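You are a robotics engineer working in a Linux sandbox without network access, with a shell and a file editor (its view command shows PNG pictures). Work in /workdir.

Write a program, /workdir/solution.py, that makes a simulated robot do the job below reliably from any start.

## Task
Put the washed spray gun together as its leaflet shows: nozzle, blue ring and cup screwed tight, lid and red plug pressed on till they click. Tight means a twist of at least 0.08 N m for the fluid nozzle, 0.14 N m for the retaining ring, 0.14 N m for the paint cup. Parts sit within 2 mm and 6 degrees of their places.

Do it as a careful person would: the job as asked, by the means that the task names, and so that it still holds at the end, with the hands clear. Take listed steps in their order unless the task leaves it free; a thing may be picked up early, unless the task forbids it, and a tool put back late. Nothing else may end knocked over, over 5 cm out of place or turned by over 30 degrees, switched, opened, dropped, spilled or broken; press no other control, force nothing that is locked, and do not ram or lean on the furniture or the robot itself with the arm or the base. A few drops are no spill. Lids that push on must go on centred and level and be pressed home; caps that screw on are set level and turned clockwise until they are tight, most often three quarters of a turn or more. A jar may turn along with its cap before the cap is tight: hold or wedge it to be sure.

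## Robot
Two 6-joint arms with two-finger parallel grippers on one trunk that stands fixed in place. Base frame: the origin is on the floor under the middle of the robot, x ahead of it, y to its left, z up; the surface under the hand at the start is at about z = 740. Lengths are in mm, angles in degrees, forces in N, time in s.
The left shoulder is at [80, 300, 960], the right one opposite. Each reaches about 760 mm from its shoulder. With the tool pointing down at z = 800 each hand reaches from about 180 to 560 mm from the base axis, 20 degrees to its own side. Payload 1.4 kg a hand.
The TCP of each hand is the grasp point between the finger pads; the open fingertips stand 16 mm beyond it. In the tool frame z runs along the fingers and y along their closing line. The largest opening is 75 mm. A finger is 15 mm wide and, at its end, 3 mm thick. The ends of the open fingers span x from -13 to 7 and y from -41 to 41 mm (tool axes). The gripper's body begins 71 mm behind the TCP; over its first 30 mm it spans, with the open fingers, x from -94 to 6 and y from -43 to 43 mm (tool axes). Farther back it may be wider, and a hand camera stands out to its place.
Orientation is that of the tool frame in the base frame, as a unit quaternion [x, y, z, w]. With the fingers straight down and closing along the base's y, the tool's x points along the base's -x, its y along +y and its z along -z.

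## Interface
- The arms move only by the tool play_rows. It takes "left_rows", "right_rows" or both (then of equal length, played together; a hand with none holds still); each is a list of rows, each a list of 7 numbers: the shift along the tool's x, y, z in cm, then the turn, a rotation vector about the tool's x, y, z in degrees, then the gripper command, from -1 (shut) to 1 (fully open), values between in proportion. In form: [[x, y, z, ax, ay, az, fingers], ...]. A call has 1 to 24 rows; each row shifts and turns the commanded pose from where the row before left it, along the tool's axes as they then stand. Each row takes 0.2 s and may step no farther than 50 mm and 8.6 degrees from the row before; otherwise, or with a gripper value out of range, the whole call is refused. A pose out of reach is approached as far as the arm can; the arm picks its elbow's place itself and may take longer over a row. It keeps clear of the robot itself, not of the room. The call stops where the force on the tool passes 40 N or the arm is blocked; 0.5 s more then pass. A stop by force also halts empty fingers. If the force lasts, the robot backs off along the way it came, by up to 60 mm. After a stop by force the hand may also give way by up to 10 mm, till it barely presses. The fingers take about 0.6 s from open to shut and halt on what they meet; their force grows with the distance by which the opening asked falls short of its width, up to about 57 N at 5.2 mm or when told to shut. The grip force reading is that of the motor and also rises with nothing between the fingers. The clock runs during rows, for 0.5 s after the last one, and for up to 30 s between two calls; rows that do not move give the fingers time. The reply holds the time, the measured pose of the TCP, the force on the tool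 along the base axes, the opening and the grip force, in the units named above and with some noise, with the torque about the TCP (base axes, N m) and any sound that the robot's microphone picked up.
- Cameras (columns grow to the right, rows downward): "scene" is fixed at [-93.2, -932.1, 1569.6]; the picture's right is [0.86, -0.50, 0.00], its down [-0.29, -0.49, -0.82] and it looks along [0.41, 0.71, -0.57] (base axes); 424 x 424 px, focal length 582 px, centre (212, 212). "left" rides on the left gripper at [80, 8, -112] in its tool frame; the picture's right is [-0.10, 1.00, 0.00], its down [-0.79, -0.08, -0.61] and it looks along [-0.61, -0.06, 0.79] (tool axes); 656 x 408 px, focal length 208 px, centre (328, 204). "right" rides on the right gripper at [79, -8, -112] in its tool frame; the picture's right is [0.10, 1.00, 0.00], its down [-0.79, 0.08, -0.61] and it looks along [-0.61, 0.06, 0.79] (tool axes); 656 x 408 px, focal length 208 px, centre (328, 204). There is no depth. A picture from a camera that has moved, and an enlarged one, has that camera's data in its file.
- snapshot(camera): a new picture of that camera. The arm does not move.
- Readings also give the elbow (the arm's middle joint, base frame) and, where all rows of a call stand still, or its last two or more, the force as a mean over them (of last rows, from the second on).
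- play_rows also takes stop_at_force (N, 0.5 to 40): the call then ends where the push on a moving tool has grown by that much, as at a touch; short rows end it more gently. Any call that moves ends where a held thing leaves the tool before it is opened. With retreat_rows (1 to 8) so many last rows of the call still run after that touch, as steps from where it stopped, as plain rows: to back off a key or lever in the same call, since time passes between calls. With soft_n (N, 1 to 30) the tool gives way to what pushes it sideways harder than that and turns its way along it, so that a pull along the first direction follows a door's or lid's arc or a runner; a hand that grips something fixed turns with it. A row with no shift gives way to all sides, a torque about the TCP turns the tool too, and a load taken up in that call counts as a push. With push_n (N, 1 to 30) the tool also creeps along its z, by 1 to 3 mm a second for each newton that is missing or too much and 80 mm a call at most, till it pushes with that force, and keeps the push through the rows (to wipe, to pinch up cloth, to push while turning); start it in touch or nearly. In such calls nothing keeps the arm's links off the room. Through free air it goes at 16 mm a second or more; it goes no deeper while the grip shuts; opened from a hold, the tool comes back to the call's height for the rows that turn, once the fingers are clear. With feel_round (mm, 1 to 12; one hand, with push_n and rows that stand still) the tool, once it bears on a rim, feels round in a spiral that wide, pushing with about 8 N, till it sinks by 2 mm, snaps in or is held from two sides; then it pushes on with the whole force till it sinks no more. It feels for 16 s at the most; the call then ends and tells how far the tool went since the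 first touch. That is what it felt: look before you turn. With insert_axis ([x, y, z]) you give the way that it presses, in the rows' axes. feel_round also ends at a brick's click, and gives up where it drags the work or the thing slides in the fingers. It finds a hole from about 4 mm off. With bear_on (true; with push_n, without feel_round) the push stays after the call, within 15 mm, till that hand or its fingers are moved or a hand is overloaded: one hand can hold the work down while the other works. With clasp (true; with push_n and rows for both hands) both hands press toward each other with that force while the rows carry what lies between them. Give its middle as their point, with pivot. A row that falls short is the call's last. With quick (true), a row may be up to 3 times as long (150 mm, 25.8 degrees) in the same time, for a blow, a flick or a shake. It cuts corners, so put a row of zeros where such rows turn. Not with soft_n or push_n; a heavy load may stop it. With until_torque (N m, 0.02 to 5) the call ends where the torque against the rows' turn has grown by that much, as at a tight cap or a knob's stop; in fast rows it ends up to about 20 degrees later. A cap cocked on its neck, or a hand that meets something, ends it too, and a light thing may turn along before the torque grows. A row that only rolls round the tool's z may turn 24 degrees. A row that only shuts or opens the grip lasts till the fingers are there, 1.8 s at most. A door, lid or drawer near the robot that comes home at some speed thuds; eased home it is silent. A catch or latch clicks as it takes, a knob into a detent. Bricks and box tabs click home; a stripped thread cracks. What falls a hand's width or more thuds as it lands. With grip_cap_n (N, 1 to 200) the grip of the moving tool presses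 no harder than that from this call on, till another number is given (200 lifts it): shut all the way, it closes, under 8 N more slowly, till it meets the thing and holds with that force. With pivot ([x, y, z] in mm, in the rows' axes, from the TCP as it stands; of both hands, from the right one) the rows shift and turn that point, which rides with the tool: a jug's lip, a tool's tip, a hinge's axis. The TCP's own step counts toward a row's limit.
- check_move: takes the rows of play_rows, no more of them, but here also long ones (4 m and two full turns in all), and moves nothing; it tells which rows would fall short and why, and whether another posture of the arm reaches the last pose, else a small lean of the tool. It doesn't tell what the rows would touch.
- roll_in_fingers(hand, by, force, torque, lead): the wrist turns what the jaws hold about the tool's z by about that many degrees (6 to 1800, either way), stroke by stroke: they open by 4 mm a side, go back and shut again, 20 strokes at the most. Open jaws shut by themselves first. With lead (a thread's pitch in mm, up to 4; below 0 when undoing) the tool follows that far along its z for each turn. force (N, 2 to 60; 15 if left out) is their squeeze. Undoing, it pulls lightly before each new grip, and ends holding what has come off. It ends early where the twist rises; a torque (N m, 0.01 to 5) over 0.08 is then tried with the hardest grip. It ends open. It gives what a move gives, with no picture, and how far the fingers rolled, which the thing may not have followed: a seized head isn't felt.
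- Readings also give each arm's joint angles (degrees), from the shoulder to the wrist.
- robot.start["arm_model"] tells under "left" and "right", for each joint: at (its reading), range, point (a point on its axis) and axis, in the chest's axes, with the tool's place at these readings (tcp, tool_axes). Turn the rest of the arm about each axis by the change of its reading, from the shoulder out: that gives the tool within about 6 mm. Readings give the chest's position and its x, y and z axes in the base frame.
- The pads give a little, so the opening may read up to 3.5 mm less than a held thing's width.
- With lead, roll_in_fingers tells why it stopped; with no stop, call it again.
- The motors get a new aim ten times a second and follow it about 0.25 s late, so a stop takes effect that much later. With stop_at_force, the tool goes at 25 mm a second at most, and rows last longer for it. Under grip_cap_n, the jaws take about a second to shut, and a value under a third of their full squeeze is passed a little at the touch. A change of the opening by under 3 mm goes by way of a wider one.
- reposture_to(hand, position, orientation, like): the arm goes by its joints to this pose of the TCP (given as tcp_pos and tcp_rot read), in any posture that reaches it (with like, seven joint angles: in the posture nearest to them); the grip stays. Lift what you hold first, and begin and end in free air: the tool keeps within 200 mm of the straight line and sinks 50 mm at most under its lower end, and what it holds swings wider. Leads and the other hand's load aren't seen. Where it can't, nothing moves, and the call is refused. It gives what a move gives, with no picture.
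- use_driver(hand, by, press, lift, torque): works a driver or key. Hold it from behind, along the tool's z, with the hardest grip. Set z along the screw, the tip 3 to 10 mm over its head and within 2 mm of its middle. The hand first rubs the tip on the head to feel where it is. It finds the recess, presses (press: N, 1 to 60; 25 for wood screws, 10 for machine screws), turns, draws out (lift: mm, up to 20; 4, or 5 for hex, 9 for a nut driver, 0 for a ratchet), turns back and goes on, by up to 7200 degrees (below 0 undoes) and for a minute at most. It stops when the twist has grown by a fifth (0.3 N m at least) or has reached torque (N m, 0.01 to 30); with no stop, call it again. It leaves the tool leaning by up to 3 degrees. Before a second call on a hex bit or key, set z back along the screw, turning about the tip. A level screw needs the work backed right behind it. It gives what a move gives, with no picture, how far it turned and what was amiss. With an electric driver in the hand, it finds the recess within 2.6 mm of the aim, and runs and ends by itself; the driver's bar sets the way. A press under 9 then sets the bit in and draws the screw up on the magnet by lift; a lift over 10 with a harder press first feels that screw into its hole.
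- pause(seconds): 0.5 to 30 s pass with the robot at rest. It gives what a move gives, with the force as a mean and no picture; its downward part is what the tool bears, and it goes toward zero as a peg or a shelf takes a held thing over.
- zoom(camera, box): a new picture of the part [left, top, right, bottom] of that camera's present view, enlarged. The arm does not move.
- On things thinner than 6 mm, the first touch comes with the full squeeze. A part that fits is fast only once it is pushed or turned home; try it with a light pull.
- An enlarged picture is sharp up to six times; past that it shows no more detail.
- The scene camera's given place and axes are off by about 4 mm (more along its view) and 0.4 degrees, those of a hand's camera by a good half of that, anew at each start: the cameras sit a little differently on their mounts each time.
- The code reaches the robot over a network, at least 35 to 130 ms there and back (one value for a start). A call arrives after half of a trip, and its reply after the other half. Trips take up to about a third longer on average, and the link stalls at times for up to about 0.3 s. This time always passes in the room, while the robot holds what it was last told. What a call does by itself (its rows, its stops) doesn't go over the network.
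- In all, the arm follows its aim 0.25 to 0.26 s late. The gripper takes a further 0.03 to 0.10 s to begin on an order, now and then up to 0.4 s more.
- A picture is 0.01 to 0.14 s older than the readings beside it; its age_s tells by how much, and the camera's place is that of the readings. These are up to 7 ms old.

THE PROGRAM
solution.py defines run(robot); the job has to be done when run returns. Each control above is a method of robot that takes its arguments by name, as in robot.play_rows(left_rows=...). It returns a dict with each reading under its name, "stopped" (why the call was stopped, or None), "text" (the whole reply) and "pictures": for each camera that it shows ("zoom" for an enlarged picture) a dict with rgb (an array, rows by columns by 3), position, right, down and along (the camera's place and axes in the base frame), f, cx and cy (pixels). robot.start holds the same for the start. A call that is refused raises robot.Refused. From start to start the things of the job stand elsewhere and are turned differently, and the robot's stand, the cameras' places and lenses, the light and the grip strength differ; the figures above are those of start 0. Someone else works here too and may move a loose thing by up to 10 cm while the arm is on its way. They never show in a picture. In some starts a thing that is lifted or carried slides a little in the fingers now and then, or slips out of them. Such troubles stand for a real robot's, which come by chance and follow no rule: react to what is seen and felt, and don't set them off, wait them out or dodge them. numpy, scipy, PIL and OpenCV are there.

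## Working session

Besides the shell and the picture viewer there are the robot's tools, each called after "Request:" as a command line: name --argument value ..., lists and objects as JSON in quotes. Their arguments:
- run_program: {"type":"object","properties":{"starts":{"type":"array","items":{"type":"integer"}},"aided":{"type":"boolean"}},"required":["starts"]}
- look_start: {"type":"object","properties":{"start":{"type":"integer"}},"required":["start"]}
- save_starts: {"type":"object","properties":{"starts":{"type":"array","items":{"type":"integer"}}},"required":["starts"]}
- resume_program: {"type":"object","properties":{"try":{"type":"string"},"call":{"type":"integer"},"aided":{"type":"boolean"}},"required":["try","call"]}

Start 0 reads:
t: 0.0
left_tcp_pos: [400.2, 301.1, 885.5]
left_tcp_rot: [0.003, 1.0, 0.004, 0.004]
left_force: [-0.1, -0.7, -0.5]
left_wrist_torque: [0.03, 0.01, 0.01]
left_opening: 75.0
left_gripper_force: 0.0
left_joint angles: [0.1, 27.0, 0.0, 92.7, 59.9, 90.5, -0.2]
left_elbow: [200.0, 299.8, 1195.0]
right_tcp_pos: [399.6, -298.8, 884.7]
right_tcp_rot: [-0.003, 1.0, 0.002, 0.003]
right_force: [0.3, 0.4, -0.5]
right_wrist_torque: [0.06, -0.03, 0.01]
right_opening: 75.0
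right_gripper_force: 0.1
right_joint angles: [0.1, 27.1, 0.0, 92.8, 59.9, 89.7, -0.3]
right_elbow: [199.9, -300.0, 1195.1]
chest position: [-0.1, -0.1, 959.9]
chest axes: [[1.0, 0.0, 0.0], [0.0, 1.0, 0.0], [0.0, 0.0, 1.0]]
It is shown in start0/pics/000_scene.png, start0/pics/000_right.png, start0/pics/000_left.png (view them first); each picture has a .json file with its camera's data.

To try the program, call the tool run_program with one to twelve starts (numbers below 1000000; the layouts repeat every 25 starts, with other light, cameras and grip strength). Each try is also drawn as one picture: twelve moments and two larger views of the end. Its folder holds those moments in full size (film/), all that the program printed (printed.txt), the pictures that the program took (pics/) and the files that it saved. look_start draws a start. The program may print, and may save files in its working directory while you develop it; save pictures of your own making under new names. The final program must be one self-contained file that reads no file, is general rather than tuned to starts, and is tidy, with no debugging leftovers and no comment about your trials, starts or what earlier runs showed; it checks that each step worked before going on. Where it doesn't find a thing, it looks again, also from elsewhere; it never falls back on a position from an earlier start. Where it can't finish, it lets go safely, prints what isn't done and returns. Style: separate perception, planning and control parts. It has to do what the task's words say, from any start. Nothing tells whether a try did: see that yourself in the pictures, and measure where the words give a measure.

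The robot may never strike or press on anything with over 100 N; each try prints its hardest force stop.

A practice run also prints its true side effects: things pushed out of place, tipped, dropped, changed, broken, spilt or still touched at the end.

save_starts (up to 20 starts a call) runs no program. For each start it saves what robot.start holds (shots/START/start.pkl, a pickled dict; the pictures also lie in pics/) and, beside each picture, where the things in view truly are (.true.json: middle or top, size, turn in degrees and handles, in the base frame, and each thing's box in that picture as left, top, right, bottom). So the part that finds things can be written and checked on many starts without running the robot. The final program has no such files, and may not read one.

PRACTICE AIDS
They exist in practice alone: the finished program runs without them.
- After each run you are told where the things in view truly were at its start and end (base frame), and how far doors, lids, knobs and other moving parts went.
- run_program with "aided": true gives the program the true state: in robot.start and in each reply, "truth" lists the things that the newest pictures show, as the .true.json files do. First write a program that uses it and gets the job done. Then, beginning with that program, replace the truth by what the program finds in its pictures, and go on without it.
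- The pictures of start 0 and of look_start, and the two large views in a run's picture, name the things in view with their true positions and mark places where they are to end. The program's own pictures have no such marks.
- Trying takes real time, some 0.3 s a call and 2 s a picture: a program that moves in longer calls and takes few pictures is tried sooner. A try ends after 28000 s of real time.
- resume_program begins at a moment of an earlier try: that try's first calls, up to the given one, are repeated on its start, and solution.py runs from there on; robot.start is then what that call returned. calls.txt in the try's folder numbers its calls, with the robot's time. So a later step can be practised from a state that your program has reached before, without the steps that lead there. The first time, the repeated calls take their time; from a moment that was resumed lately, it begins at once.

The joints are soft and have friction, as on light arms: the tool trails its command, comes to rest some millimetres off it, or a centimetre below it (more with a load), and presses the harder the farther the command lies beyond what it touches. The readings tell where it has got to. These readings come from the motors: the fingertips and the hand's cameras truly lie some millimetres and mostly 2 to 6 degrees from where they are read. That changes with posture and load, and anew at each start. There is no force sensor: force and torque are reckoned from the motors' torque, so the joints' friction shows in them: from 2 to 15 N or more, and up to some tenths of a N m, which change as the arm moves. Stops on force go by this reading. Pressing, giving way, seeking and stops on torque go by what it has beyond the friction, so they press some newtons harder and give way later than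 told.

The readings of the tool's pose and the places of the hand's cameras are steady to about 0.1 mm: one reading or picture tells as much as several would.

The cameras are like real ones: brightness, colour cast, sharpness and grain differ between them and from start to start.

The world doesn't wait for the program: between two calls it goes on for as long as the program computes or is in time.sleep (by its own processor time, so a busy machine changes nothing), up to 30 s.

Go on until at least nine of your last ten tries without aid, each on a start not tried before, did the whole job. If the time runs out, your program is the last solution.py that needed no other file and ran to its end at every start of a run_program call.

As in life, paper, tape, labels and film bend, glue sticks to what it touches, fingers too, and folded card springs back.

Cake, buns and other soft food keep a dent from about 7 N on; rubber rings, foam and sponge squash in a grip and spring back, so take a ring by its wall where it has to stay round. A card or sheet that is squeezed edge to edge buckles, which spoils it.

```bash
cd /workdir; ls -laR . | head -50; cat start0/pics/*.json; nproc; free -g; python3 -V
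```

```text
.:
total 16
drwxr-xr-x  4 agent agent 4096 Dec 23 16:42 .
drwxr-xr-x 22 root  root  4096 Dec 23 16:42 ..
drwxr-xr-x  2 agent agent 4096 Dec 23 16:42 pics
drwxr-xr-x  3 agent agent 4096 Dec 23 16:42 start0

./pics:
total 8
drwxr-xr-x 2 agent agent 4096 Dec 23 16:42 .
drwxr-xr-x 4 agent agent 4096 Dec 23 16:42 ..

./start0:
total 12
drwxr-xr-x 3 agent agent 4096 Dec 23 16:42 .
drwxr-xr-x 4 agent agent 4096 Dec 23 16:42 ..
drwxr-xr-x 2 agent agent 4096 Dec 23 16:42 pics

./start0/pics:
total 1048
drwxr-xr-x 2 agent agent   4096 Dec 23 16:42 .
drwxr-xr-x 3 agent agent   4096 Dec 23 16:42 ..
-rw-r--r-- 1 agent agent    195 Jan  1  1970 000_left.json
-rw-r--r-- 1 agent agent 398090 Jan  1  1970 000_left.png
-rw-r--r-- 1 agent agent    195 Jan  1  1970 000_right.json
-rw-r--r-- 1 agent agent 342136 Jan  1  1970 000_right.png
-rw-r--r-- 1 agent agent    197 Jan  1  1970 000_scene.json
-rw-r--r-- 1 agent agent 306971 Jan  1  1970 000_scene.png
{"position": [320.5, 308.2, 996.6], "right": [0.102, 0.9947, 0.0079], "down": [0.7819, -0.0851, 0.6175], "along": [0.6149, -0.0568, -0.7865], "f": 207.6, "cx": 328.0, "cy": 204.0, "age_s": 0.053}{"position": [319.3, -307.7, 994.7], "right": [-0.1031, 0.9947, 0.0036], "down": [0.7837, 0.079, 0.6161], "along": [0.6125, 0.0663, -0.7876], "f": 207.6, "cx": 328.0, "cy": 204.0, "age_s": 0.045}{"position": [-93.2, -932.1, 1569.6], "right": [0.8633, -0.5047, 0.0], "down": [-0.2875, -0.4917, -0.8219], "along": [0.4148, 0.7096, -0.5696], "f": 582.5, "cx": 212.0, "cy": 212.0, "age_s": 0.052}2
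               total        used        free      shared  buff/cache   available
Mem:               3           0           3           0           0           3
Swap:              0           0           0
Python 3.13.15
```

View /workdir/start0/pics/000_scene.png

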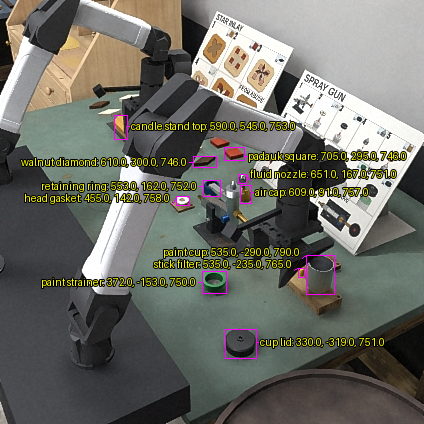

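View /workdir/start0/pics/000_right.png

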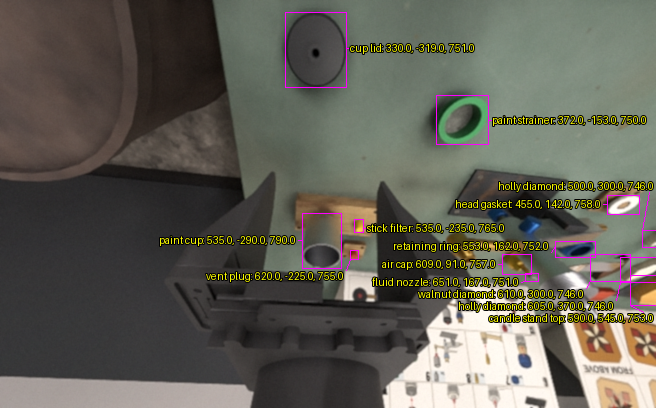

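View /workdir/start0/pics/000_left.png

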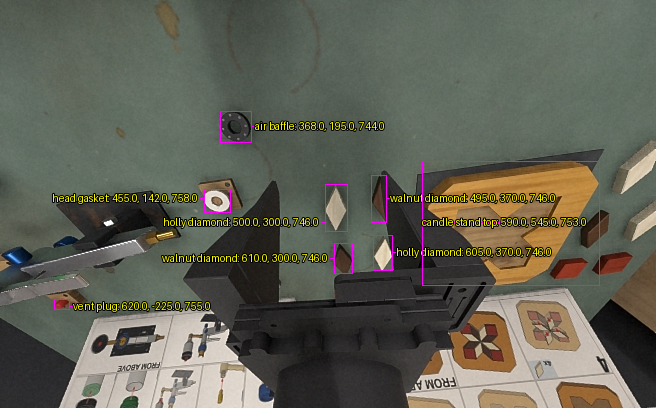

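Request:
save_starts --starts '[0,1,2,3,4,5,6,7,8,9,10,11]'

```text
shots/0: start.pkl, pics/000_scene.true.json, pics/000_right.true.json, pics/000_left.true.json
shots/1: start.pkl, pics/000_scene.true.json, pics/000_right.true.json, pics/000_left.true.json
shots/2: start.pkl, pics/000_scene.true.json, pics/000_right.true.json, pics/000_left.true.json
shots/3: start.pkl, pics/000_scene.true.json, pics/000_right.true.json, pics/000_left.true.json
shots/4: start.pkl, pics/000_scene.true.json, pics/000_right.true.json, pics/000_left.true.json
shots/5: start.pkl, pics/000_scene.true.json, pics/000_right.true.json, pics/000_left.true.json
shots/6: start.pkl, pics/000_scene.true.json, pics/000_right.true.json, pics/000_left.true.json
shots/7: start.pkl, pics/000_scene.true.json, pics/000_right.true.json, pics/000_left.true.json
shots/8: start.pkl, pics/000_scene.true.json, pics/000_right.true.json, pics/000_left.true.json
shots/9: start.pkl, pics/000_scene.true.json, pics/000_right.true.json, pics/000_left.true.json
shots/10: start.pkl, pics/000_scene.true.json, pics/000_right.true.json, pics/000_left.true.json
shots/11: start.pkl, pics/000_scene.true.json, pics/000_right.true.json, pics/000_left.true.json
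```

```bash
cd /workdir; ls -R shots/0; python3 - <<'E'
import pickle,json,glob
d=pickle.load(open('shots/0/start.pkl','rb'))
for k,v in d.items():
    if k=='pictures': print(k,{c:{a:(b.shape if hasattr(b,'shape') else b) for a,b in p.items()} for c,p in v.items()})
    else: print(k,repr(v)[:2500])
for f in glob.glob('shots/0/**/*scene*.true.json',recursive=True):
    print(f); print(open(f).read()[:5000])
E
```

```text
shots/0:
pics
start.pkl

shots/0/pics:
000_left.json
000_left.png
000_left.true.json
000_right.json
000_right.png
000_right.true.json
000_scene.json
000_scene.png
000_scene.true.json
stopped None
text 't: 0.0\nleft_tcp_pos: [400.2, 301.1, 885.5]\nleft_tcp_rot: [0.003, 1.0, 0.004, 0.004]\nleft_force: [-0.1, -0.7, -0.5]\nleft_wrist_torque: [0.03, 0.01, 0.01]\nleft_opening: 75.0\nleft_gripper_force: 0.0\nleft_joint angles: [0.1, 27.0, 0.0, 92.7, 59.9, 90.5, -0.2]\nleft_elbow: [200.0, 299.8, 1195.0]\nright_tcp_pos: [399.6, -298.8, 884.7]\nright_tcp_rot: [-0.003, 1.0, 0.002, 0.003]\nright_force: [0.3, 0.4, -0.5]\nright_wrist_torque: [0.06, -0.03, 0.01]\nright_opening: 75.0\nright_gripper_force: 0.1\nright_joint angles: [0.1, 27.1, 0.0, 92.8, 59.9, 89.7, -0.3]\nright_elbow: [199.9, -300.0, 1195.1]\nchest position: [-0.1, -0.1, 959.9]\nchest axes: [[1.0, 0.0, 0.0], [0.0, 1.0, 0.0], [0.0, 0.0, 1.0]]'
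t 0.0
left_tcp_pos [400.2, 301.1, 885.5]
left_tcp_rot [0.003, 1.0, 0.004, 0.004]
left_force [-0.1, -0.7, -0.5]
left_wrist_torque [0.03, 0.01, 0.01]
left_opening 75.0
left_gripper_force 0.0
left_joint angles [0.1, 27.0, 0.0, 92.7, 59.9, 90.5, -0.2]
left_elbow [200.0, 299.8, 1195.0]
right_tcp_pos [399.6, -298.8, 884.7]
right_tcp_rot [-0.003, 1.0, 0.002, 0.003]
right_force [0.3, 0.4, -0.5]
right_wrist_torque [0.06, -0.03, 0.01]
right_opening 75.0
right_gripper_force 0.1
right_joint angles [0.1, 27.1, 0.0, 92.8, 59.9, 89.7, -0.3]
right_elbow [199.9, -300.0, 1195.1]
chest position [-0.1, -0.1, 959.9]
chest axes [[1.0, 0.0, 0.0], [0.0, 1.0, 0.0], [0.0, 0.0, 1.0]]
pictures {'scene': {'position': (3,), 'right': (3,), 'down': (3,), 'along': (3,), 'f': 582.5, 'cx': 212.0, 'cy': 212.0, 'age_s': 0.052, 'rgb': (424, 424, 3)}, 'right': {'position': (3,), 'right': (3,), 'down': (3,), 'along': (3,), 'f': 207.6, 'cx': 328.0, 'cy': 204.0, 'age_s': 0.045, 'rgb': (408, 656, 3)}, 'left': {'position': (3,), 'right': (3,), 'down': (3,), 'along': (3,), 'f': 207.6, 'cx': 328.0, 'cy': 204.0, 'age_s': 0.053, 'rgb': (408, 656, 3)}}
arm_model {'left': {'at': [0.07, 27.0, 0.0, 92.68, 59.87, 90.47, -0.21], 'range': [[-148.0, 173.0], [-88.0, 118.0], [0.0, 0.0], [2.0, 175.0], [-88.0, 88.0], [2.0, 178.0], [-118.0, 118.0]], 'point': [[60.0, 300.0, -40.9], [80.0, 300.0, 0.0], [80.0, 300.0, 0.0], [199.9, 299.8, 235.2], [442.4, 299.5, 166.0], [482.5, 299.5, 92.3], [443.3, 299.9, 56.7]], 'axis': [[0.0, 0.0, -1.0], [0.0011, 1.0, 0.0], [0.0, 0.0, 0.0], [0.0011, 1.0, 0.0], [0.0011, 1.0, 0.0], [1.0, -0.0011, 0.0079], [-0.0079, -0.0082, 0.9999]], 'slides': [False, False, False, False, False, False, False], 'tcp': [400.3, 301.1, -74.6], 'tool_axes': [[-1.0, 0.0047, -0.0078], [0.0047, 1.0, 0.0082], [0.0079, 0.0082,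 -0.9999]]}, 'right': {'at': [0.08, 27.07, 0.0, 92.81, 59.85, 89.71, -0.25], 'range': [[-148.0, 173.0], [-88.0, 118.0], [0.0, 0.0], [2.0, 175.0], [-88.0, 88.0], [2.0, 178.0], [-118.0, 118.0]], 'point': [[60.0, -300.0, -40.9], [80.0, -299.9, 0.0], [80.0, -299.9, 0.0], [200.1, -299.8, 235.1], [442.5, -299.5, 165.1], [482.3, -299.4, 91.3], [443.0, -299.3, 55.8]], 'axis': [[0.0, 0.0, 1.0], [-0.0013, 1.0, 0.0], [0.0, 0.0, 0.0], [-0.0013, 1.0, 0.0], [-0.0013, 1.0, 0.0], [-1.0, -0.0013, -0.0048], [0.0048, 0.005, -1.0]], 'slides': [False, False, False, False, False, False, False], 'tcp': [399.6, -298.9, -75.4], 'tool_axes': [[-1.0, -0.0057, -0.0048], [-0.0058, 1.0, 0.005], [0.0048, 0.005, -1.0]]}}
shots/0/pics/000_scene.true.json
{"time_s": 0.0, "things": [{"name": "head gasket", "centre": [455.0, 142.0, 758.0], "size": [33.0, 33.0, 4.0], "yaw": -90.0, "tilt": 0, "foot_top_z": [756.0, 760.0], "box": [176, 196, 189, 205]}, {"name": "air baffle", "centre": [368.0, 195.0, 744.0], "size": [33.0, 33.0, 9.0], "yaw": -90.0, "tilt": 0, "foot_top_z": [740.0, 749.0]}, {"name": "air cap", "centre": [609.0, 91.0, 757.0], "size": [33.0, 33.0, 35.0], "yaw": -103.0, "tilt": 0, "foot_top_z": [740.0, 775.0], "box": [240, 185, 251, 203]}, {"name": "stick filter", "centre": [535.0, -235.0, 765.0], "size": [12.0, 12.0, 28.0], "yaw": -90.0, "tilt": 0, "foot_top_z": [751.0, 779.0], "box": [298, 268, 304, 277]}, {"name": "paint strainer", "centre": [372.0, -153.0, 750.0], "size": [50.0, 50.0, 21.0], "yaw": -53.0, "tilt": 0, "foot_top_z": [740.0, 761.0], "box": [202, 271, 226, 293]}, {"name": "fluid nozzle", "centre": [651.0, 167.0, 751.0], "size": [19.0, 22.0, 22.0], "yaw": -76.0, "tilt": 0, "foot_top_z": [740.0, 762.0], "box": [238, 174, 246, 183]}, {"name": "retaining ring", "centre": [553.0, 162.0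, 752.0], "size": [44.0, 44.0, 24.0], "yaw": -94.0, "tilt": 0, "foot_top_z": [740.0, 764.0], "box": [203, 180, 220, 196]}, {"name": "paint cup", "centre": [535.0, -290.0, 790.0], "size": [50.0, 50.0, 85.0], "yaw": -90.0, "tilt": 0, "foot_top_z": [748.0, 833.0], "box": [306, 255, 334, 294]}, {"name": "cup lid", "centre": [330.0, -319.0, 751.0], "size": [57.0, 57.0, 22.0], "yaw": -71.0, "tilt": 0, "foot_top_z": [740.0, 762.0], "box": [225, 329, 256, 358]}, {"name": "vent plug", "centre": [620.0, -225.0, 755.0], "size": [14.0, 14.0, 18.0], "yaw": -90.0, "tilt": 0, "foot_top_z": [746.0, 764.0]}, {"name": "holly diamond", "centre": [500.0, 300.0, 746.0], "size": [76.0, 32.0, 13.0], "yaw": -7.0, "tilt": 0, "foot_top_z": [740.0, 753.0]}, {"name": "walnut diamond", "centre": [495.0, 370.0, 746.0], "size": [76.0, 32.0, 13.0], "yaw": 5.0, "tilt": 0, "foot_top_z": [740.0, 753.0]}, {"name": "walnut diamond", "centre": [610.0, 300.0, 746.0], "size": [76.0, 32.0, 13.0], "yaw": 3.0, "tilt": 0, "foot_top_z": [740.0, 753.0], "box": [193, 156, 216, 167]}, {"name": "holly diamond", "centre": [605.0, 370.0, 746.0], "size": [76.0, 32.0, 13.0], "yaw": -4.0, "tilt": 0, "foot_top_z": [740.0, 753.0]}, {"name": "padauk square", "centre": [705.0, 295.0, 746.0], "size": [41.0, 41.0, 13.0], "yaw": -95.0, "tilt": 0, "foot_top_z": [740.0, 753.0], "box": [224, 147, 244, 160]}, {"name": "candle stand top", "centre": [590.0, 545.0, 753.0], "size": [230.0, 230.0, 21.0], "yaw": -90.0, "tilt": 0, "foot_top_z": [743.0, 764.0], "box": [114, 115, 127, 139]}]}
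```

```bash
cd /workdir; python3 - <<'E'
import json,glob
names=['head gasket','air baffle','air cap','stick filter','paint strainer','fluid nozzle','retaining ring','paint cup','cup lid','vent plug']
alln=set()
for s in range(12):
    T={}
    for f in glob.glob(f'shots/{s}/pics/*.true.json'):
        for t in json.load(open(f))['things']:
            T[t['name']]=t; alln.add(t['name'])
    print(s,' '.join(f"{n.split()[-1][:5]}:{[int(v) for v in T[n]['centre']]}" if n in T else n+':-' for n in names).replace(', ',','))
print(alln)
from PIL import Image
W=Image.new('RGB',(424*4,424*3))
for s in range(12):
    W.paste(Image.open(f'shots/{s}/pics/000_scene.png'),(424*(s%4),424*(s//4)))
W.save('/tmp/m.png')
E
cat > solution.py <<'E'
from PIL import Image
def run(robot):
    r=robot.zoom(camera='scene',box=[265,60,424,260])
    r=robot.zoom(camera='scene',box=[280,60,360,160])
    r=robot.zoom(camera='scene',box=[170,150,290,260])
    print(r['text'])
E
```

```text
0 gaske:[455,142,758] baffl:[368,195,744] cap:[609,91,757] filte:[535,-235,765] strai:[372,-153,750] nozzl:[651,167,751] ring:[553,162,752] cup:[535,-290,790] lid:[330,-319,751] plug:[620,-225,755]
1 gaske:[455,142,758] baffl:[381,163,744] cap:[569,129,757] filte:[535,-235,765] strai:[331,-219,750] nozzl:[511,225,751] ring:[605,232,752] cup:[535,-290,790] lid:[360,-335,751] plug:[620,-225,755]
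2 gaske:[455,142,758] baffl:[342,75,744] cap:[520,122,757] filte:[535,-235,765] strai:[411,-245,750] nozzl:[523,252,751] ring:[608,123,752] cup:[535,-290,790] lid:[331,-303,751] plug:[620,-225,755]
3 gaske:[455,142,758] baffl:[424,82,744] cap:[565,119,757] filte:[535,-235,765] strai:[409,-179,750] nozzl:[506,139,751] ring:[714,126,752] cup:[535,-290,790] lid:[333,-321,751] plug:[620,-225,755]
4 gaske:[455,142,758] baffl:[348,183,744] cap:[605,106,757] filte:[535,-235,765] strai:[421,-142,750] nozzl:[599,182,751] ring:[522,114,752] cup:[535,-290,790] lid:[384,-254,751] plug:[620,-225,755]
5 gaske:[455,142,758] baffl:[340,205,744] cap:[631,118,757] filte:[535,-235,765] strai:[331,-146,750] nozzl:[535,191,751] ring:[543,133,752] cup:[535,-290,790] lid:[421,-319,751] plug:[620,-225,755]
6 gaske:[455,142,758] baffl:[402,216,744] cap:[533,145,757] filte:[535,-235,765] strai:[419,-193,750] nozzl:[401,138,751] ring:[659,169,752] cup:[535,-290,790] lid:[319,-276,751] plug:[620,-225,755]
7 gaske:[455,142,758] baffl:[327,80,744] cap:[571,16,757] filte:[535,-235,765] strai:[336,-120,750] nozzl:[638,217,751] ring:[533,119,752] cup:[535,-290,790] lid:[334,-257,751] plug:[620,-225,755]
8 gaske:[455,142,758] baffl:[534,171,744] cap:[640,114,757] filte:[535,-235,765] strai:[446,-241,750] nozzl:[644,211,751] ring:[555,106,752] cup:[535,-290,790] lid:[439,-341,751] plug:[620,-225,755]
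9 gaske:[455,142,758] baffl:[570,238,744] cap:[399,63,757] filte:[535,-235,765] strai:[349,-157,750] nozzl:[631,105,751] ring:[560,92,752] cup:[535,-290,790] lid:[374,-293,751] plug:[620,-225,755]
10 gaske:[455,142,758] baffl:[515,227,744] cap:[645,102,757] filte:[535,-235,765] strai:[406,-243,750] nozzl:[384,234,751] ring:[577,223,752] cup:[535,-290,790] lid:[442,-325,751] plug:[620,-225,755]
11 gaske:[455,142,758] baffl:[577,155,744] cap:[529,95,757] filte:[535,-235,765] strai:[357,-142,750] nozzl:[437,90,751] ring:[637,198,752] cup:[535,-290,790] lid:[322,-270,751] plug:[620,-225,755]
{'air baffle', 'padauk square', 'stick filter', 'fluid nozzle', 'candle stand top', 'walnut diamond', 'retaining ring', 'paint cup', 'paint strainer', 'vent plug', 'cup lid', 'air cap', 'head gasket', 'holly diamond'}
```

View /tmp/m.png

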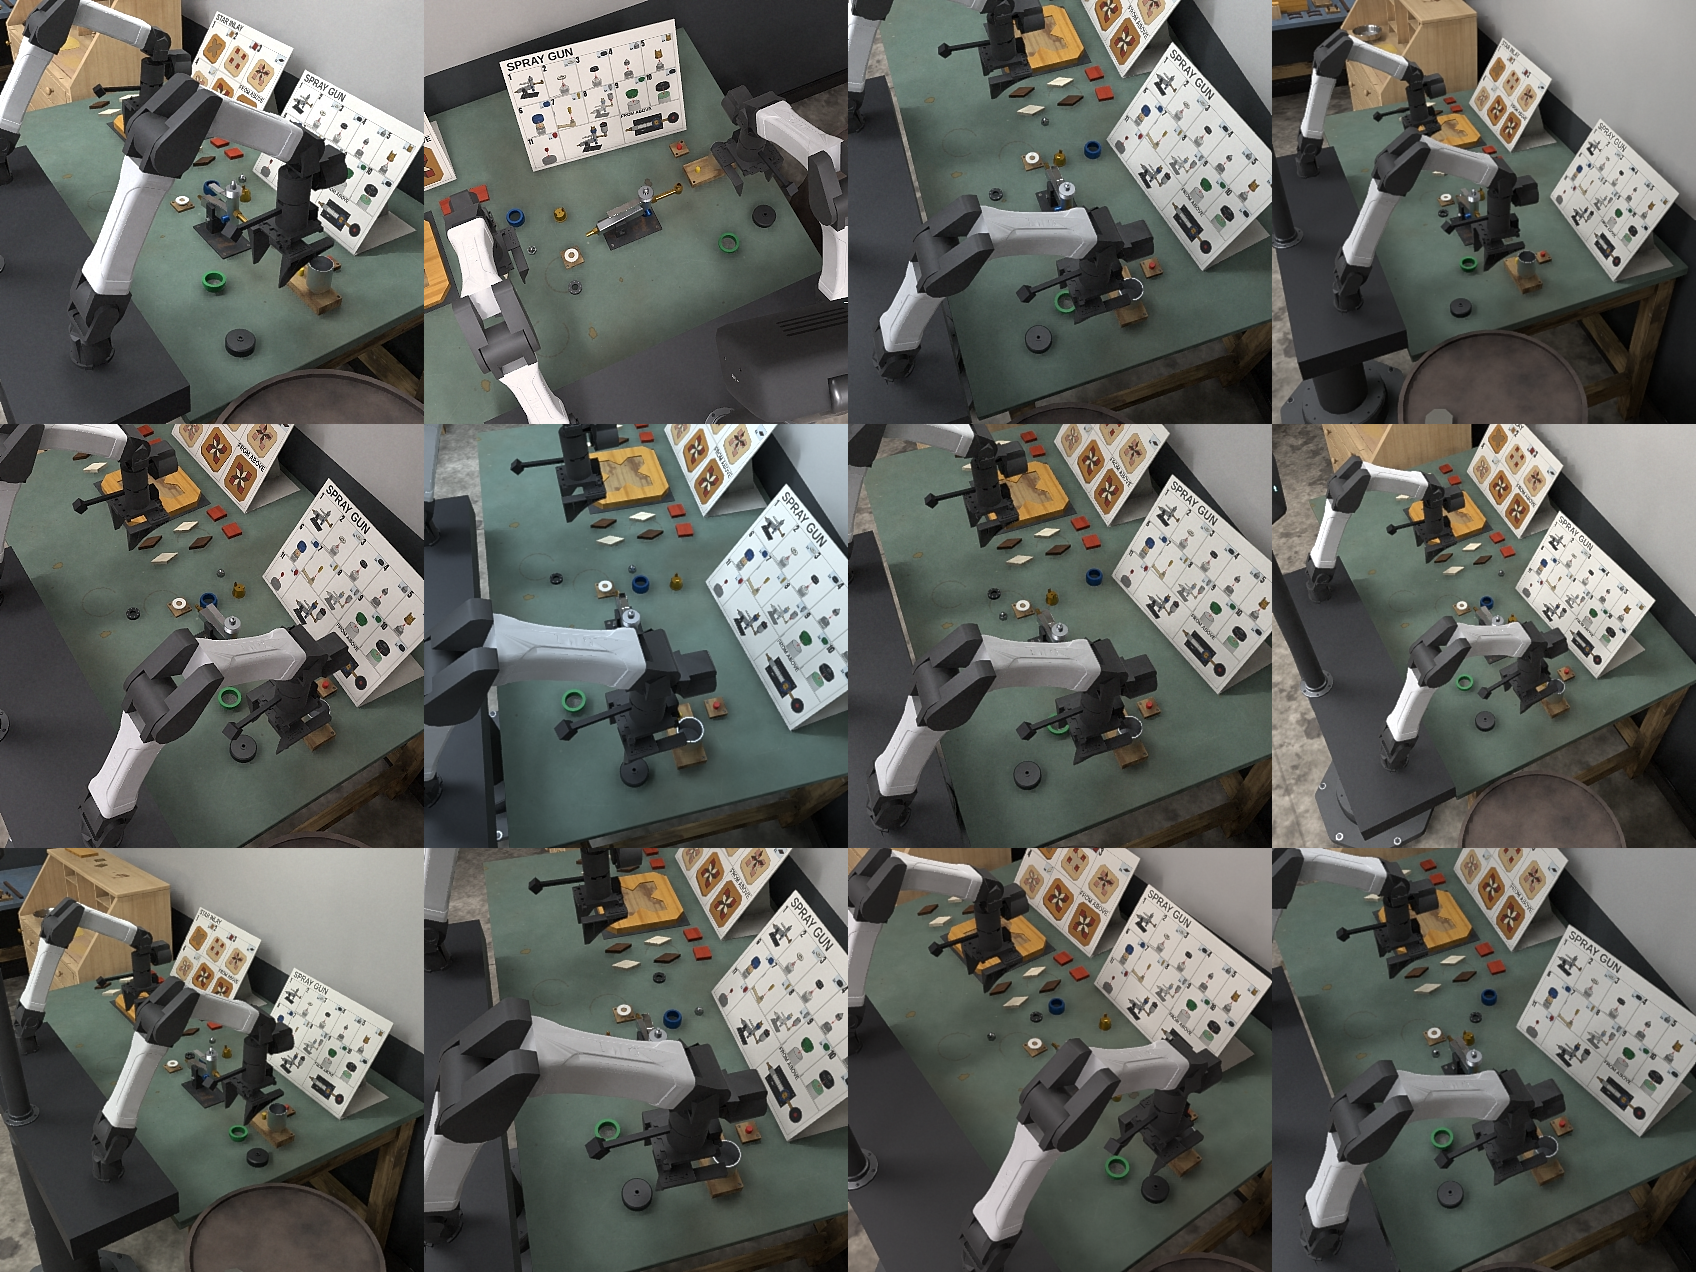

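Request:
run_program --starts '[0]' --aided true

```text
start 0: the program ran to its end; ended at 0 s after 3 calls; force stops 0; side effects: none; picture: runs/002_start0/film.png
truly, at the start (base frame, mm): head gasket middle [455.0, 142.0, 758.0], turned -90.0 degrees; air baffle middle [368.0, 195.0, 744.0], turned -90.0 degrees; air cap middle [609.0, 91.0, 757.0], turned -103.0 degrees; stick filter middle [535.0, -235.0, 765.0], turned -90.0 degrees; paint strainer middle [372.0, -153.0, 750.0], turned -53.0 degrees; fluid nozzle middle [651.0, 167.0, 751.0], turned -76.0 degrees; retaining ring middle [553.0, 162.0, 752.0], turned -94.0 degrees; paint cup middle [535.0, -290.0, 790.0], turned -90.0 degrees; cup lid middle [330.0, -319.0, 751.0], turned -71.0 degrees; vent plug middle [620.0, -225.0, 755.0], turned -90.0 degrees; holly diamond middle [500.0, 300.0, 746.0], turned -7.0 degrees; walnut diamond middle [495.0, 370.0, 746.0], turned 5.0 degrees; walnut diamond middle [610.0, 300.0, 746.0], turned 3.0 degrees; holly diamond middle [605.0, 370.0, 746.0], turned -4.0 degrees; padauk square middle [705.0, 295.0, 746.0], turned -95.0 degrees; candle stand top middle [590.0, 545.0, 753.0], turned -90.0 degrees
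truly, at the end (base frame, mm): head gasket middle [455.0, 142.0, 758.0], turned -90.0 degrees; air baffle middle [368.0, 195.0, 744.0], turned -90.0 degrees; air cap middle [609.0, 91.0, 757.0], turned -103.0 degrees; stick filter middle [535.0, -235.0, 765.0], turned -90.0 degrees; paint strainer middle [372.0, -153.0, 750.0], turned -53.0 degrees; fluid nozzle middle [651.0, 167.0, 751.0], turned -76.0 degrees; retaining ring middle [553.0, 162.0, 752.0], turned -94.0 degrees; paint cup middle [535.0, -290.0, 790.0], turned -90.0 degrees; cup lid middle [330.0, -319.0, 751.0], turned -71.0 degrees; vent plug middle [620.0, -225.0, 755.0], turned -90.0 degrees; holly diamond middle [500.0, 300.0, 746.0], turned -7.0 degrees; walnut diamond middle [495.0, 370.0, 746.0], turned 5.0 degrees; walnut diamond middle [610.0, 300.0, 746.0], turned 3.0 degrees; holly diamond middle [605.0, 370.0, 746.0], turned -4.0 degrees; padauk square middle [705.0, 295.0, 746.0], turned -95.0 degrees; candle stand top middle [590.0, 545.0, 753.0], turned -90.0 degrees
3.53 times; it has an f, cx and cy of its own
```

```bash
cd /workdir; cat > solution.py <<'E'
def run(robot):
    for b in ([72,15,270,175],[75,50,150,125],[135,35,210,110],[195,20,270,95],[85,100,160,175],[145,85,220,160],[195,70,270,145],[155,160,275,260],[195,165,270,240],[240,130,320,200],[75,190,175,300]):
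        r=robot.zoom(camera='scene',box=b)
    print(r['text'])
E
```

```text
(no output)
```

Request:
run_program --starts '[1]'

```text
start 1: the program ran to its end; ended at 2 s after 11 calls; force stops 0; side effects: none; picture: runs/003_start1/film.png
truly, at the start (base frame, mm): head gasket middle [455.0, 142.0, 758.0], turned -90.0 degrees; air baffle middle [381.0, 163.0, 744.0], turned -104.0 degrees; air cap middle [569.0, 129.0, 757.0], turned -80.0 degrees; stick filter middle [535.0, -235.0, 765.0], turned -90.0 degrees; paint strainer middle [331.0, -219.0, 750.0], turned -86.0 degrees; fluid nozzle middle [511.0, 225.0, 751.0], turned -83.0 degrees; retaining ring middle [605.0, 232.0, 752.0], turned -81.0 degrees; paint cup middle [535.0, -290.0, 790.0], turned -90.0 degrees; cup lid middle [360.0, -335.0, 751.0], turned -95.0 degrees; vent plug middle [620.0, -225.0, 755.0], turned -90.0 degrees; holly diamond middle [500.0, 300.0, 746.0], turned -7.0 degrees; walnut diamond middle [495.0, 370.0, 746.0], turned 5.0 degrees; walnut diamond middle [610.0, 300.0, 746.0], turned 3.0 degrees; holly diamond middle [605.0, 370.0, 746.0], turned -4.0 degrees; padauk square middle [705.0, 295.0, 746.0], turned -95.0 degrees; candle stand top middle [590.0, 545.0, 753.0], turned -90.0 degrees
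truly, at the end (base frame, mm): head gasket middle [455.0, 142.0, 758.0], turned -90.0 degrees; air baffle middle [381.0, 163.0, 744.0], turned -104.0 degrees; air cap middle [569.0, 129.0, 757.0], turned -80.0 degrees; stick filter middle [535.0, -235.0, 765.0], turned -90.0 degrees; paint strainer middle [331.0, -219.0, 750.0], turned -86.0 degrees; fluid nozzle middle [511.0, 225.0, 751.0], turned -83.0 degrees; retaining ring middle [605.0, 232.0, 752.0], turned -81.0 degrees; paint cup middle [535.0, -290.0, 790.0], turned -90.0 degrees; cup lid middle [360.0, -335.0, 751.0], turned -95.0 degrees; vent plug middle [620.0, -225.0, 755.0], turned -90.0 degrees; holly diamond middle [500.0, 300.0, 746.0], turned -7.0 degrees; walnut diamond middle [495.0, 370.0, 746.0], turned 5.0 degrees; walnut diamond middle [610.0, 300.0, 746.0], turned 3.0 degrees; holly diamond middle [605.0, 370.0, 746.0], turned -4.0 degrees; padauk square middle [705.0, 295.0, 746.0], turned -95.0 degrees; candle stand top middle [590.0, 545.0, 753.0], turned -90.0 degrees
3.85 times; it has an f, cx and cy of its own
```

```bash
cd /workdir; ls -R runs/003_start1; cat runs/003_start1/calls.txt; python3 - <<'E'
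from PIL import Image
import glob
fs=sorted(glob.glob('runs/003_start1/pics/*zoom*.png'))
print([(f,Image.open(f).size) for f in fs])
W=Image.new('RGB',(424*3,424*2))
for i,f in enumerate(fs[1:7]):
    W.paste(Image.open(f).resize((424,424)),(424*(i%3),424*(i//3)))
W.save('/tmp/m.png')
W=Image.new('RGB',(424*3,424*2))
for i,f in enumerate(fs[:1]+fs[7:]):
    W.paste(Image.open(f),(424*(i%3),424*(i//3)))
W.save('/tmp/m2.png')
E
```

```text
runs/003_start1:
calls.txt
film
film.png
pics
printed.txt
solution.py

runs/003_start1/film:
00_0s.png
01_0s.png
02_0s.png
03_0s.png
04_0s.png
05_0s.png
06_2s.png
07_2s.png
08_2s.png
09_2s.png
10_2s.png
11_2s.png

runs/003_start1/pics:
000_left.json
000_left.png
000_right.json
000_right.png
000_scene.json
000_scene.png
001_zoom.json
001_zoom.png
002_zoom.json
002_zoom.png
003_zoom.json
003_zoom.png
004_zoom.json
004_zoom.png
005_zoom.json
005_zoom.png
006_zoom.json
006_zoom.png
007_zoom.json
007_zoom.png
008_zoom.json
008_zoom.png
009_zoom.json
009_zoom.png
010_zoom.json
010_zoom.png
011_zoom.json
011_zoom.png
1 0.1 s zoom
2 0.2 s zoom
3 0.3 s zoom
4 0.5 s zoom
5 0.6 s zoom
6 0.8 s zoom
7 0.9 s zoom
8 1.0 s zoom
9 1.2 s zoom
10 1.3 s zoom
11 1.4 s zoom
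[('runs/003_start1/pics/001_zoom.png', (424, 424)), ('runs/003_start1/pics/002_zoom.png', (424, 424)), ('runs/003_start1/pics/003_zoom.png', (424, 424)), ('runs/003_start1/pics/004_zoom.png', (424, 424)), ('runs/003_start1/pics/005_zoom.png', (424, 424)), ('runs/003_start1/pics/006_zoom.png', (424, 424)), ('runs/003_start1/pics/007_zoom.png', (424, 424)), ('runs/003_start1/pics/008_zoom.png', (424, 424)), ('runs/003_start1/pics/009_zoom.png', (424, 424)), ('runs/003_start1/pics/010_zoom.png', (424, 424)), ('runs/003_start1/pics/011_zoom.png', (424, 424))]
```

View /tmp/m.png

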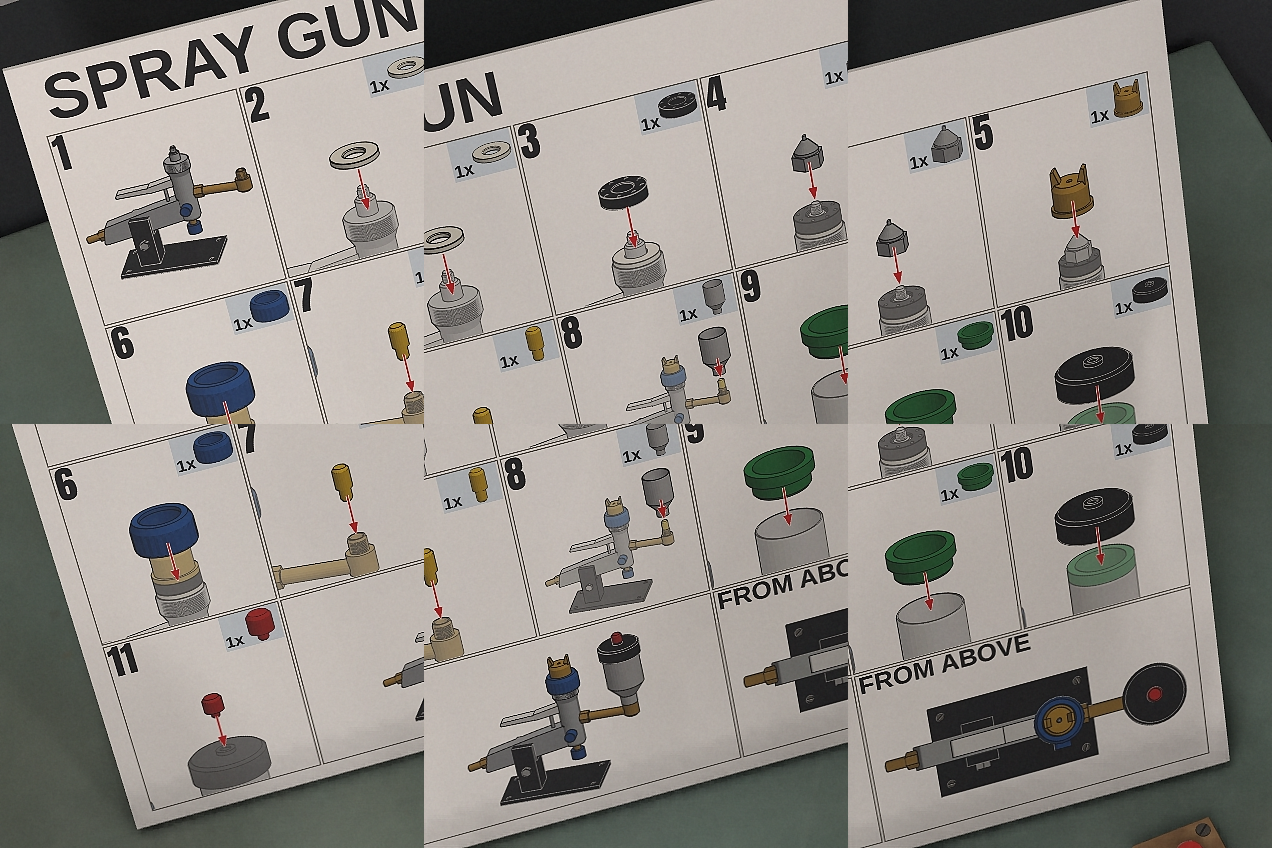

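View /tmp/m2.png

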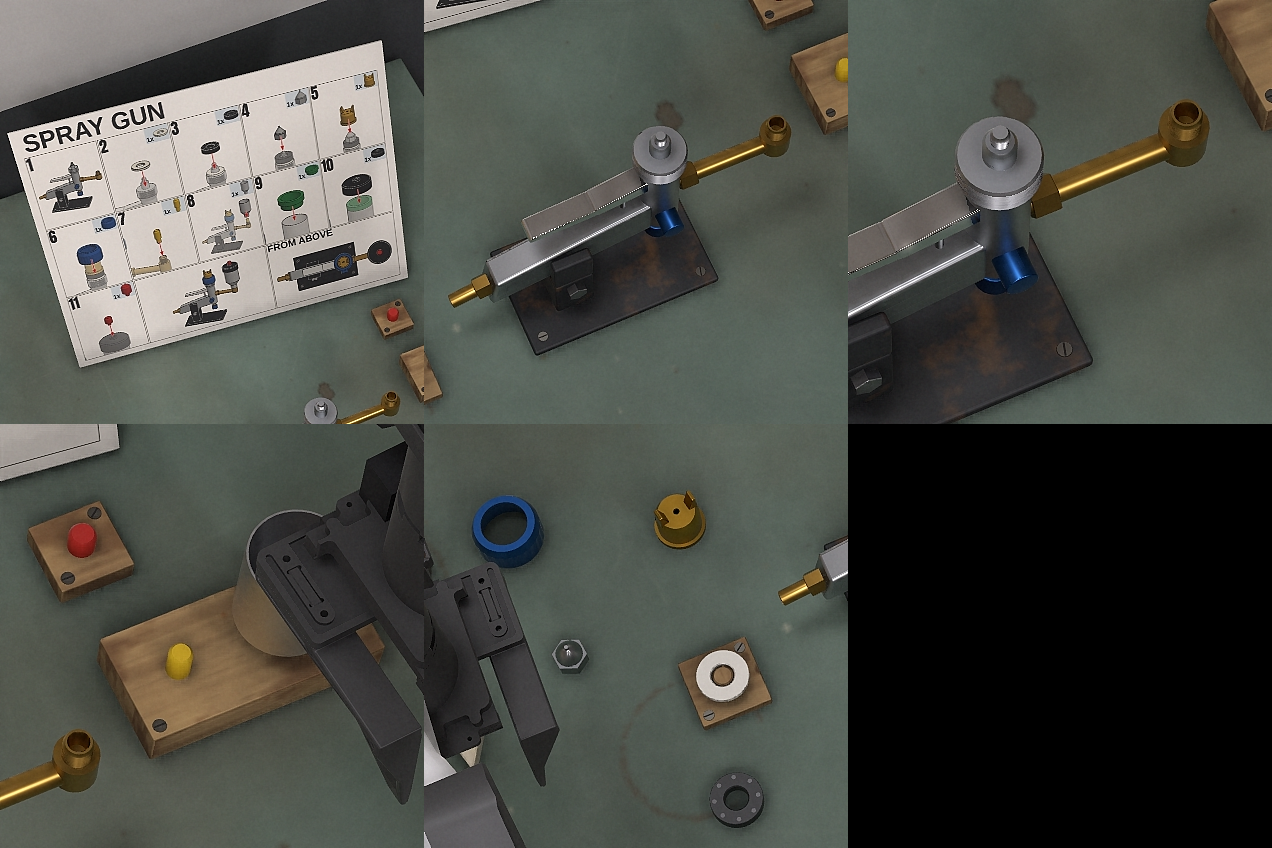

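Request:
look_start --start 1

```text
t: 0.0
left_tcp_pos: [400.5, 300.0, 885.4]
left_tcp_rot: [0.002, 1.0, -0.003, 0.003]
left_force: [-1.1, -0.3, -0.3]
left_wrist_torque: [-0.02, -0.01, 0.02]
left_opening: 74.9
left_gripper_force: 0.0
left_joint angles: [-0.1, 27.0, 0.0, 92.6, 59.9, 89.7, -0.3]
left_elbow: [199.8, 299.9, 1194.8]
right_tcp_pos: [399.8, -299.2, 884.5]
right_tcp_rot: [-0.003, 1.0, 0.002, 0.003]
right_force: [0.8, 0.6, -0.3]
right_wrist_torque: [0.03, 0.01, -0.01]
right_opening: 74.9
right_gripper_force: 0.1
right_joint angles: [0.0, 27.0, 0.0, 92.8, 59.7, 89.8, -0.2]
right_elbow: [199.9, -300.0, 1195.0]
chest position: [-0.0, 0.0, 960.0]
chest axes: [[1.0, 0.0, 0.0], [0.0, 1.0, 0.0], [0.0, 0.0, 1.0]]
pictures: runs/004_start1/pics/000_scene.png, runs/004_start1/pics/000_right.png, runs/004_start1/pics/000_left.png
```

View /workdir/runs/003_start1/film.png

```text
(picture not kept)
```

```bash
cd /workdir; python3 - <<'E'
import pickle,numpy as np, cv2, scipy
print(cv2.__version__, scipy.__version__, np.__version__)
for s in range(12):
    d=pickle.load(open(f'shots/{s}/start.pkl','rb'))
    p=d['pictures']
    print(s,np.round(p['scene']['position']),p['scene']['f'],p['left']['f'],p['right']['f'],p['left']['cx'],p['left']['rgb'].shape,d['left_tcp_pos'],d['right_tcp_pos'],d['chest position'],d['arm_model']['left']['point'][0])
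E
cat runs/003_start1/pics/002_zoom.json; which gcc g++ cc; pip list 2>/dev/null
```

```text
4.12.0 1.16.1 2.3.5
0 [ -93. -932. 1570.] 582.5 207.6 207.6 328.0 (408, 656, 3) [400.2, 301.1, 885.5] [399.6, -298.8, 884.7] [-0.1, -0.1, 959.9] [60.0, 300.0, -40.9]
1 [ -30.  191. 2089.] 582.5 207.6 207.6 328.0 (408, 656, 3) [400.5, 300.0, 885.4] [399.8, -299.2, 884.5] [-0.0, 0.0, 960.0] [60.0, 300.0, -40.9]
2 [ 242. -699. 1929.] 582.5 207.6 207.6 328.0 (408, 656, 3) [399.6, 299.0, 885.4] [400.4, -298.9, 884.7] [0.0, -0.2, 960.0] [60.0, 300.0, -40.9]
3 [   -8. -1320.  1874.] 582.5 207.6 207.6 328.0 (408, 656, 3) [397.9, 299.8, 886.4] [400.3, -298.8, 884.5] [-0.1, 0.0, 960.0] [60.0, 300.0, -40.9]
4 [  64. -646. 1875.] 582.5 207.6 207.6 328.0 (408, 656, 3) [399.9, 300.7, 885.4] [399.8, -299.0, 884.6] [0.0, 0.1, 960.1] [60.0, 300.0, -40.9]
5 [ 367. -582. 1650.] 463.5 207.6 207.6 328.0 (408, 656, 3) [397.5, 299.4, 886.0] [400.2, -298.7, 884.5] [-0.0, -0.1, 959.9] [60.0, 300.0, -40.9]
6 [ 213. -744. 1877.] 582.5 207.6 207.6 328.0 (408, 656, 3) [399.3, 300.5, 885.5] [400.2, -300.7, 884.6] [0.0, -0.2, 960.1] [60.0, 300.0, -40.9]
7 [ -18. -948. 2205.] 582.5 207.6 207.6 328.0 (408, 656, 3) [399.7, 300.6, 885.5] [397.5, -299.0, 884.8] [-0.2, -0.1, 960.1] [60.0, 300.0, -40.9]
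8 [ -239. -1220.  1768.] 582.5 207.6 207.6 328.0 (408, 656, 3) [399.9, 299.8, 885.3] [399.8, -298.6, 884.6] [-0.1, 0.1, 960.0] [60.0, 300.0, -40.9]
9 [ 294. -586. 1586.] 468.6 207.6 207.6 328.0 (408, 656, 3) [399.3, 299.9, 885.9] [399.7, -298.9, 884.6] [-0.1, 0.0, 960.1] [60.0, 300.0, -40.9]
10 [ -44. -668. 1846.] 582.5 207.6 207.6 328.0 (408, 656, 3) [399.5, 300.5, 885.3] [400.0, -298.8, 884.3] [-0.1, 0.1, 960.1] [60.0, 300.0, -40.9]
11 [ 166. -746. 1929.] 582.5 207.6 207.6 328.0 (408, 656, 3) [399.6, 301.0, 885.5] [397.1, -299.1, 884.8] [-0.1, 0.1, 960.1] [60.0, 300.0, -40.9]
{"position": [-29.6, 190.7, 2088.6], "right": [-0.409, -0.9125, 0.0], "down": [-0.8362, 0.3748, -0.4003], "along": [0.3653, -0.1637, -0.9164], "f": 3292.9, "cx": 774.5, "cy": 915.8, "age_s": 0.097}which: no gcc in (/usr/local/sbin:/usr/local/bin:/usr/sbin:/usr/bin:/sbin:/bin)
which: no g++ in (/usr/local/sbin:/usr/local/bin:/usr/sbin:/usr/bin:/sbin:/bin)
which: no cc in (/usr/local/sbin:/usr/local/bin:/usr/sbin:/usr/bin:/sbin:/bin)
```

```bash
mkdir -p /workdir/dev; cd /workdir; cat > dev/base.py <<'E'
import numpy as np, pickle, time
from scipy.spatial.transform import Rotation as Rot
np.set_printoptions(precision=2,suppress=True,linewidth=200)
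DOWN=np.array([[-1.,0,0],[0,1,0],[0,0,-1]])
def rz(d): return Rot.from_euler('z',d,degrees=True).as_matrix()
def ry(d): return Rot.from_euler('y',d,degrees=True).as_matrix()
def rx(d): return Rot.from_euler('x',d,degrees=True).as_matrix()
LOG=[]
class Rec:
    def __init__(s,robot): s.r=robot; s.start=robot.start; s.Refused=robot.Refused; s.last=robot.start
    def __getattr__(s,n):
        f=getattr(s.r,n)
        def g(**k):
            o=f(**k)
            d={a:b for a,b in o.items() if a!='pictures'}
            d['pictures']={c:{a:b for a,b in p.items() if a!='rgb'} for c,p in o.get('pictures',{}).items()}
            LOG.append((n,k,d))
            if 'left_tcp_pos' in o: s.last=o
            return o
        return g
def dump(): pickle.dump(LOG,open('log.pkl','wb'))
class Arm:
    def __init__(s,R,h):
        s.R=R; s.h=h; s.p,s.M=s.read(); s.g=1
    def read(s):
        o=s.R.last
        return np.array(o[s.h+'_tcp_pos']),Rot.from_quat(o[s.h+'_tcp_rot']).as_matrix()
    def rows(s,p,M,step=35,turn=7):
        p=np.array(p,float)
        rv=Rot.from_matrix(s.M.T@M).as_rotvec(degrees=True)
        n=int(max(1,np.ceil(np.linalg.norm(p-s.p)/step),np.ceil(np.linalg.norm(rv)/turn)))
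        out=[];d=(p-s.p)/n;C=s.M
        for i in range(n):
            out.append([float(v) for v in [*(C.T@d/10),*(rv/n),s.g]]); C=C@Rot.from_rotvec(rv/n,degrees=True).as_matrix()
        s.p=p;s.M=M
        return out
    def go(s,p,M=None,step=35,turn=7,extra=0,**k):
        rows=s.rows(p,s.M if M is None else M,step,turn)+[[0,0,0,0,0,0,s.g]]*extra
        for i in range(0,len(rows),24):
            o=s.R.play_rows(**{s.h+'_rows':rows[i:i+24]},**k)
        return o
    def err(s):
        p,M=s.read()
        return p-s.p,Rot.from_matrix(M@s.M.T).as_rotvec(degrees=True)
E
cat > dev/e1.py <<'E'
def run(robot):
    R=Rec(robot); L=Arm(R,'left'); A=Arm(R,'right')
    o=L.go([400,300,950],DOWN); print(o['text']); print(o.keys(), o['pictures'].keys()); print(L.err())
    o=L.go([500,0,950],DOWN@rz(0)); print(o['text']); print(L.err())
    o=R.pause(seconds=2); print(L.err())
    for ax in range(3):
        for d in [1]*8+[-1]*12+[1]*4:
            p=L.p.copy();p[ax]+=d
            o=L.go(p); print(ax,d,L.p,L.read()[0],*L.err(),o['left_force'],o['left_joint angles'],o['t'])
    print(R.check_move(left_rows=[[-20,0,0,0,0,0,1]])['text'])
    dump()
E
cat dev/base.py dev/e1.py > solution.py
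```

```text
(no output)
```

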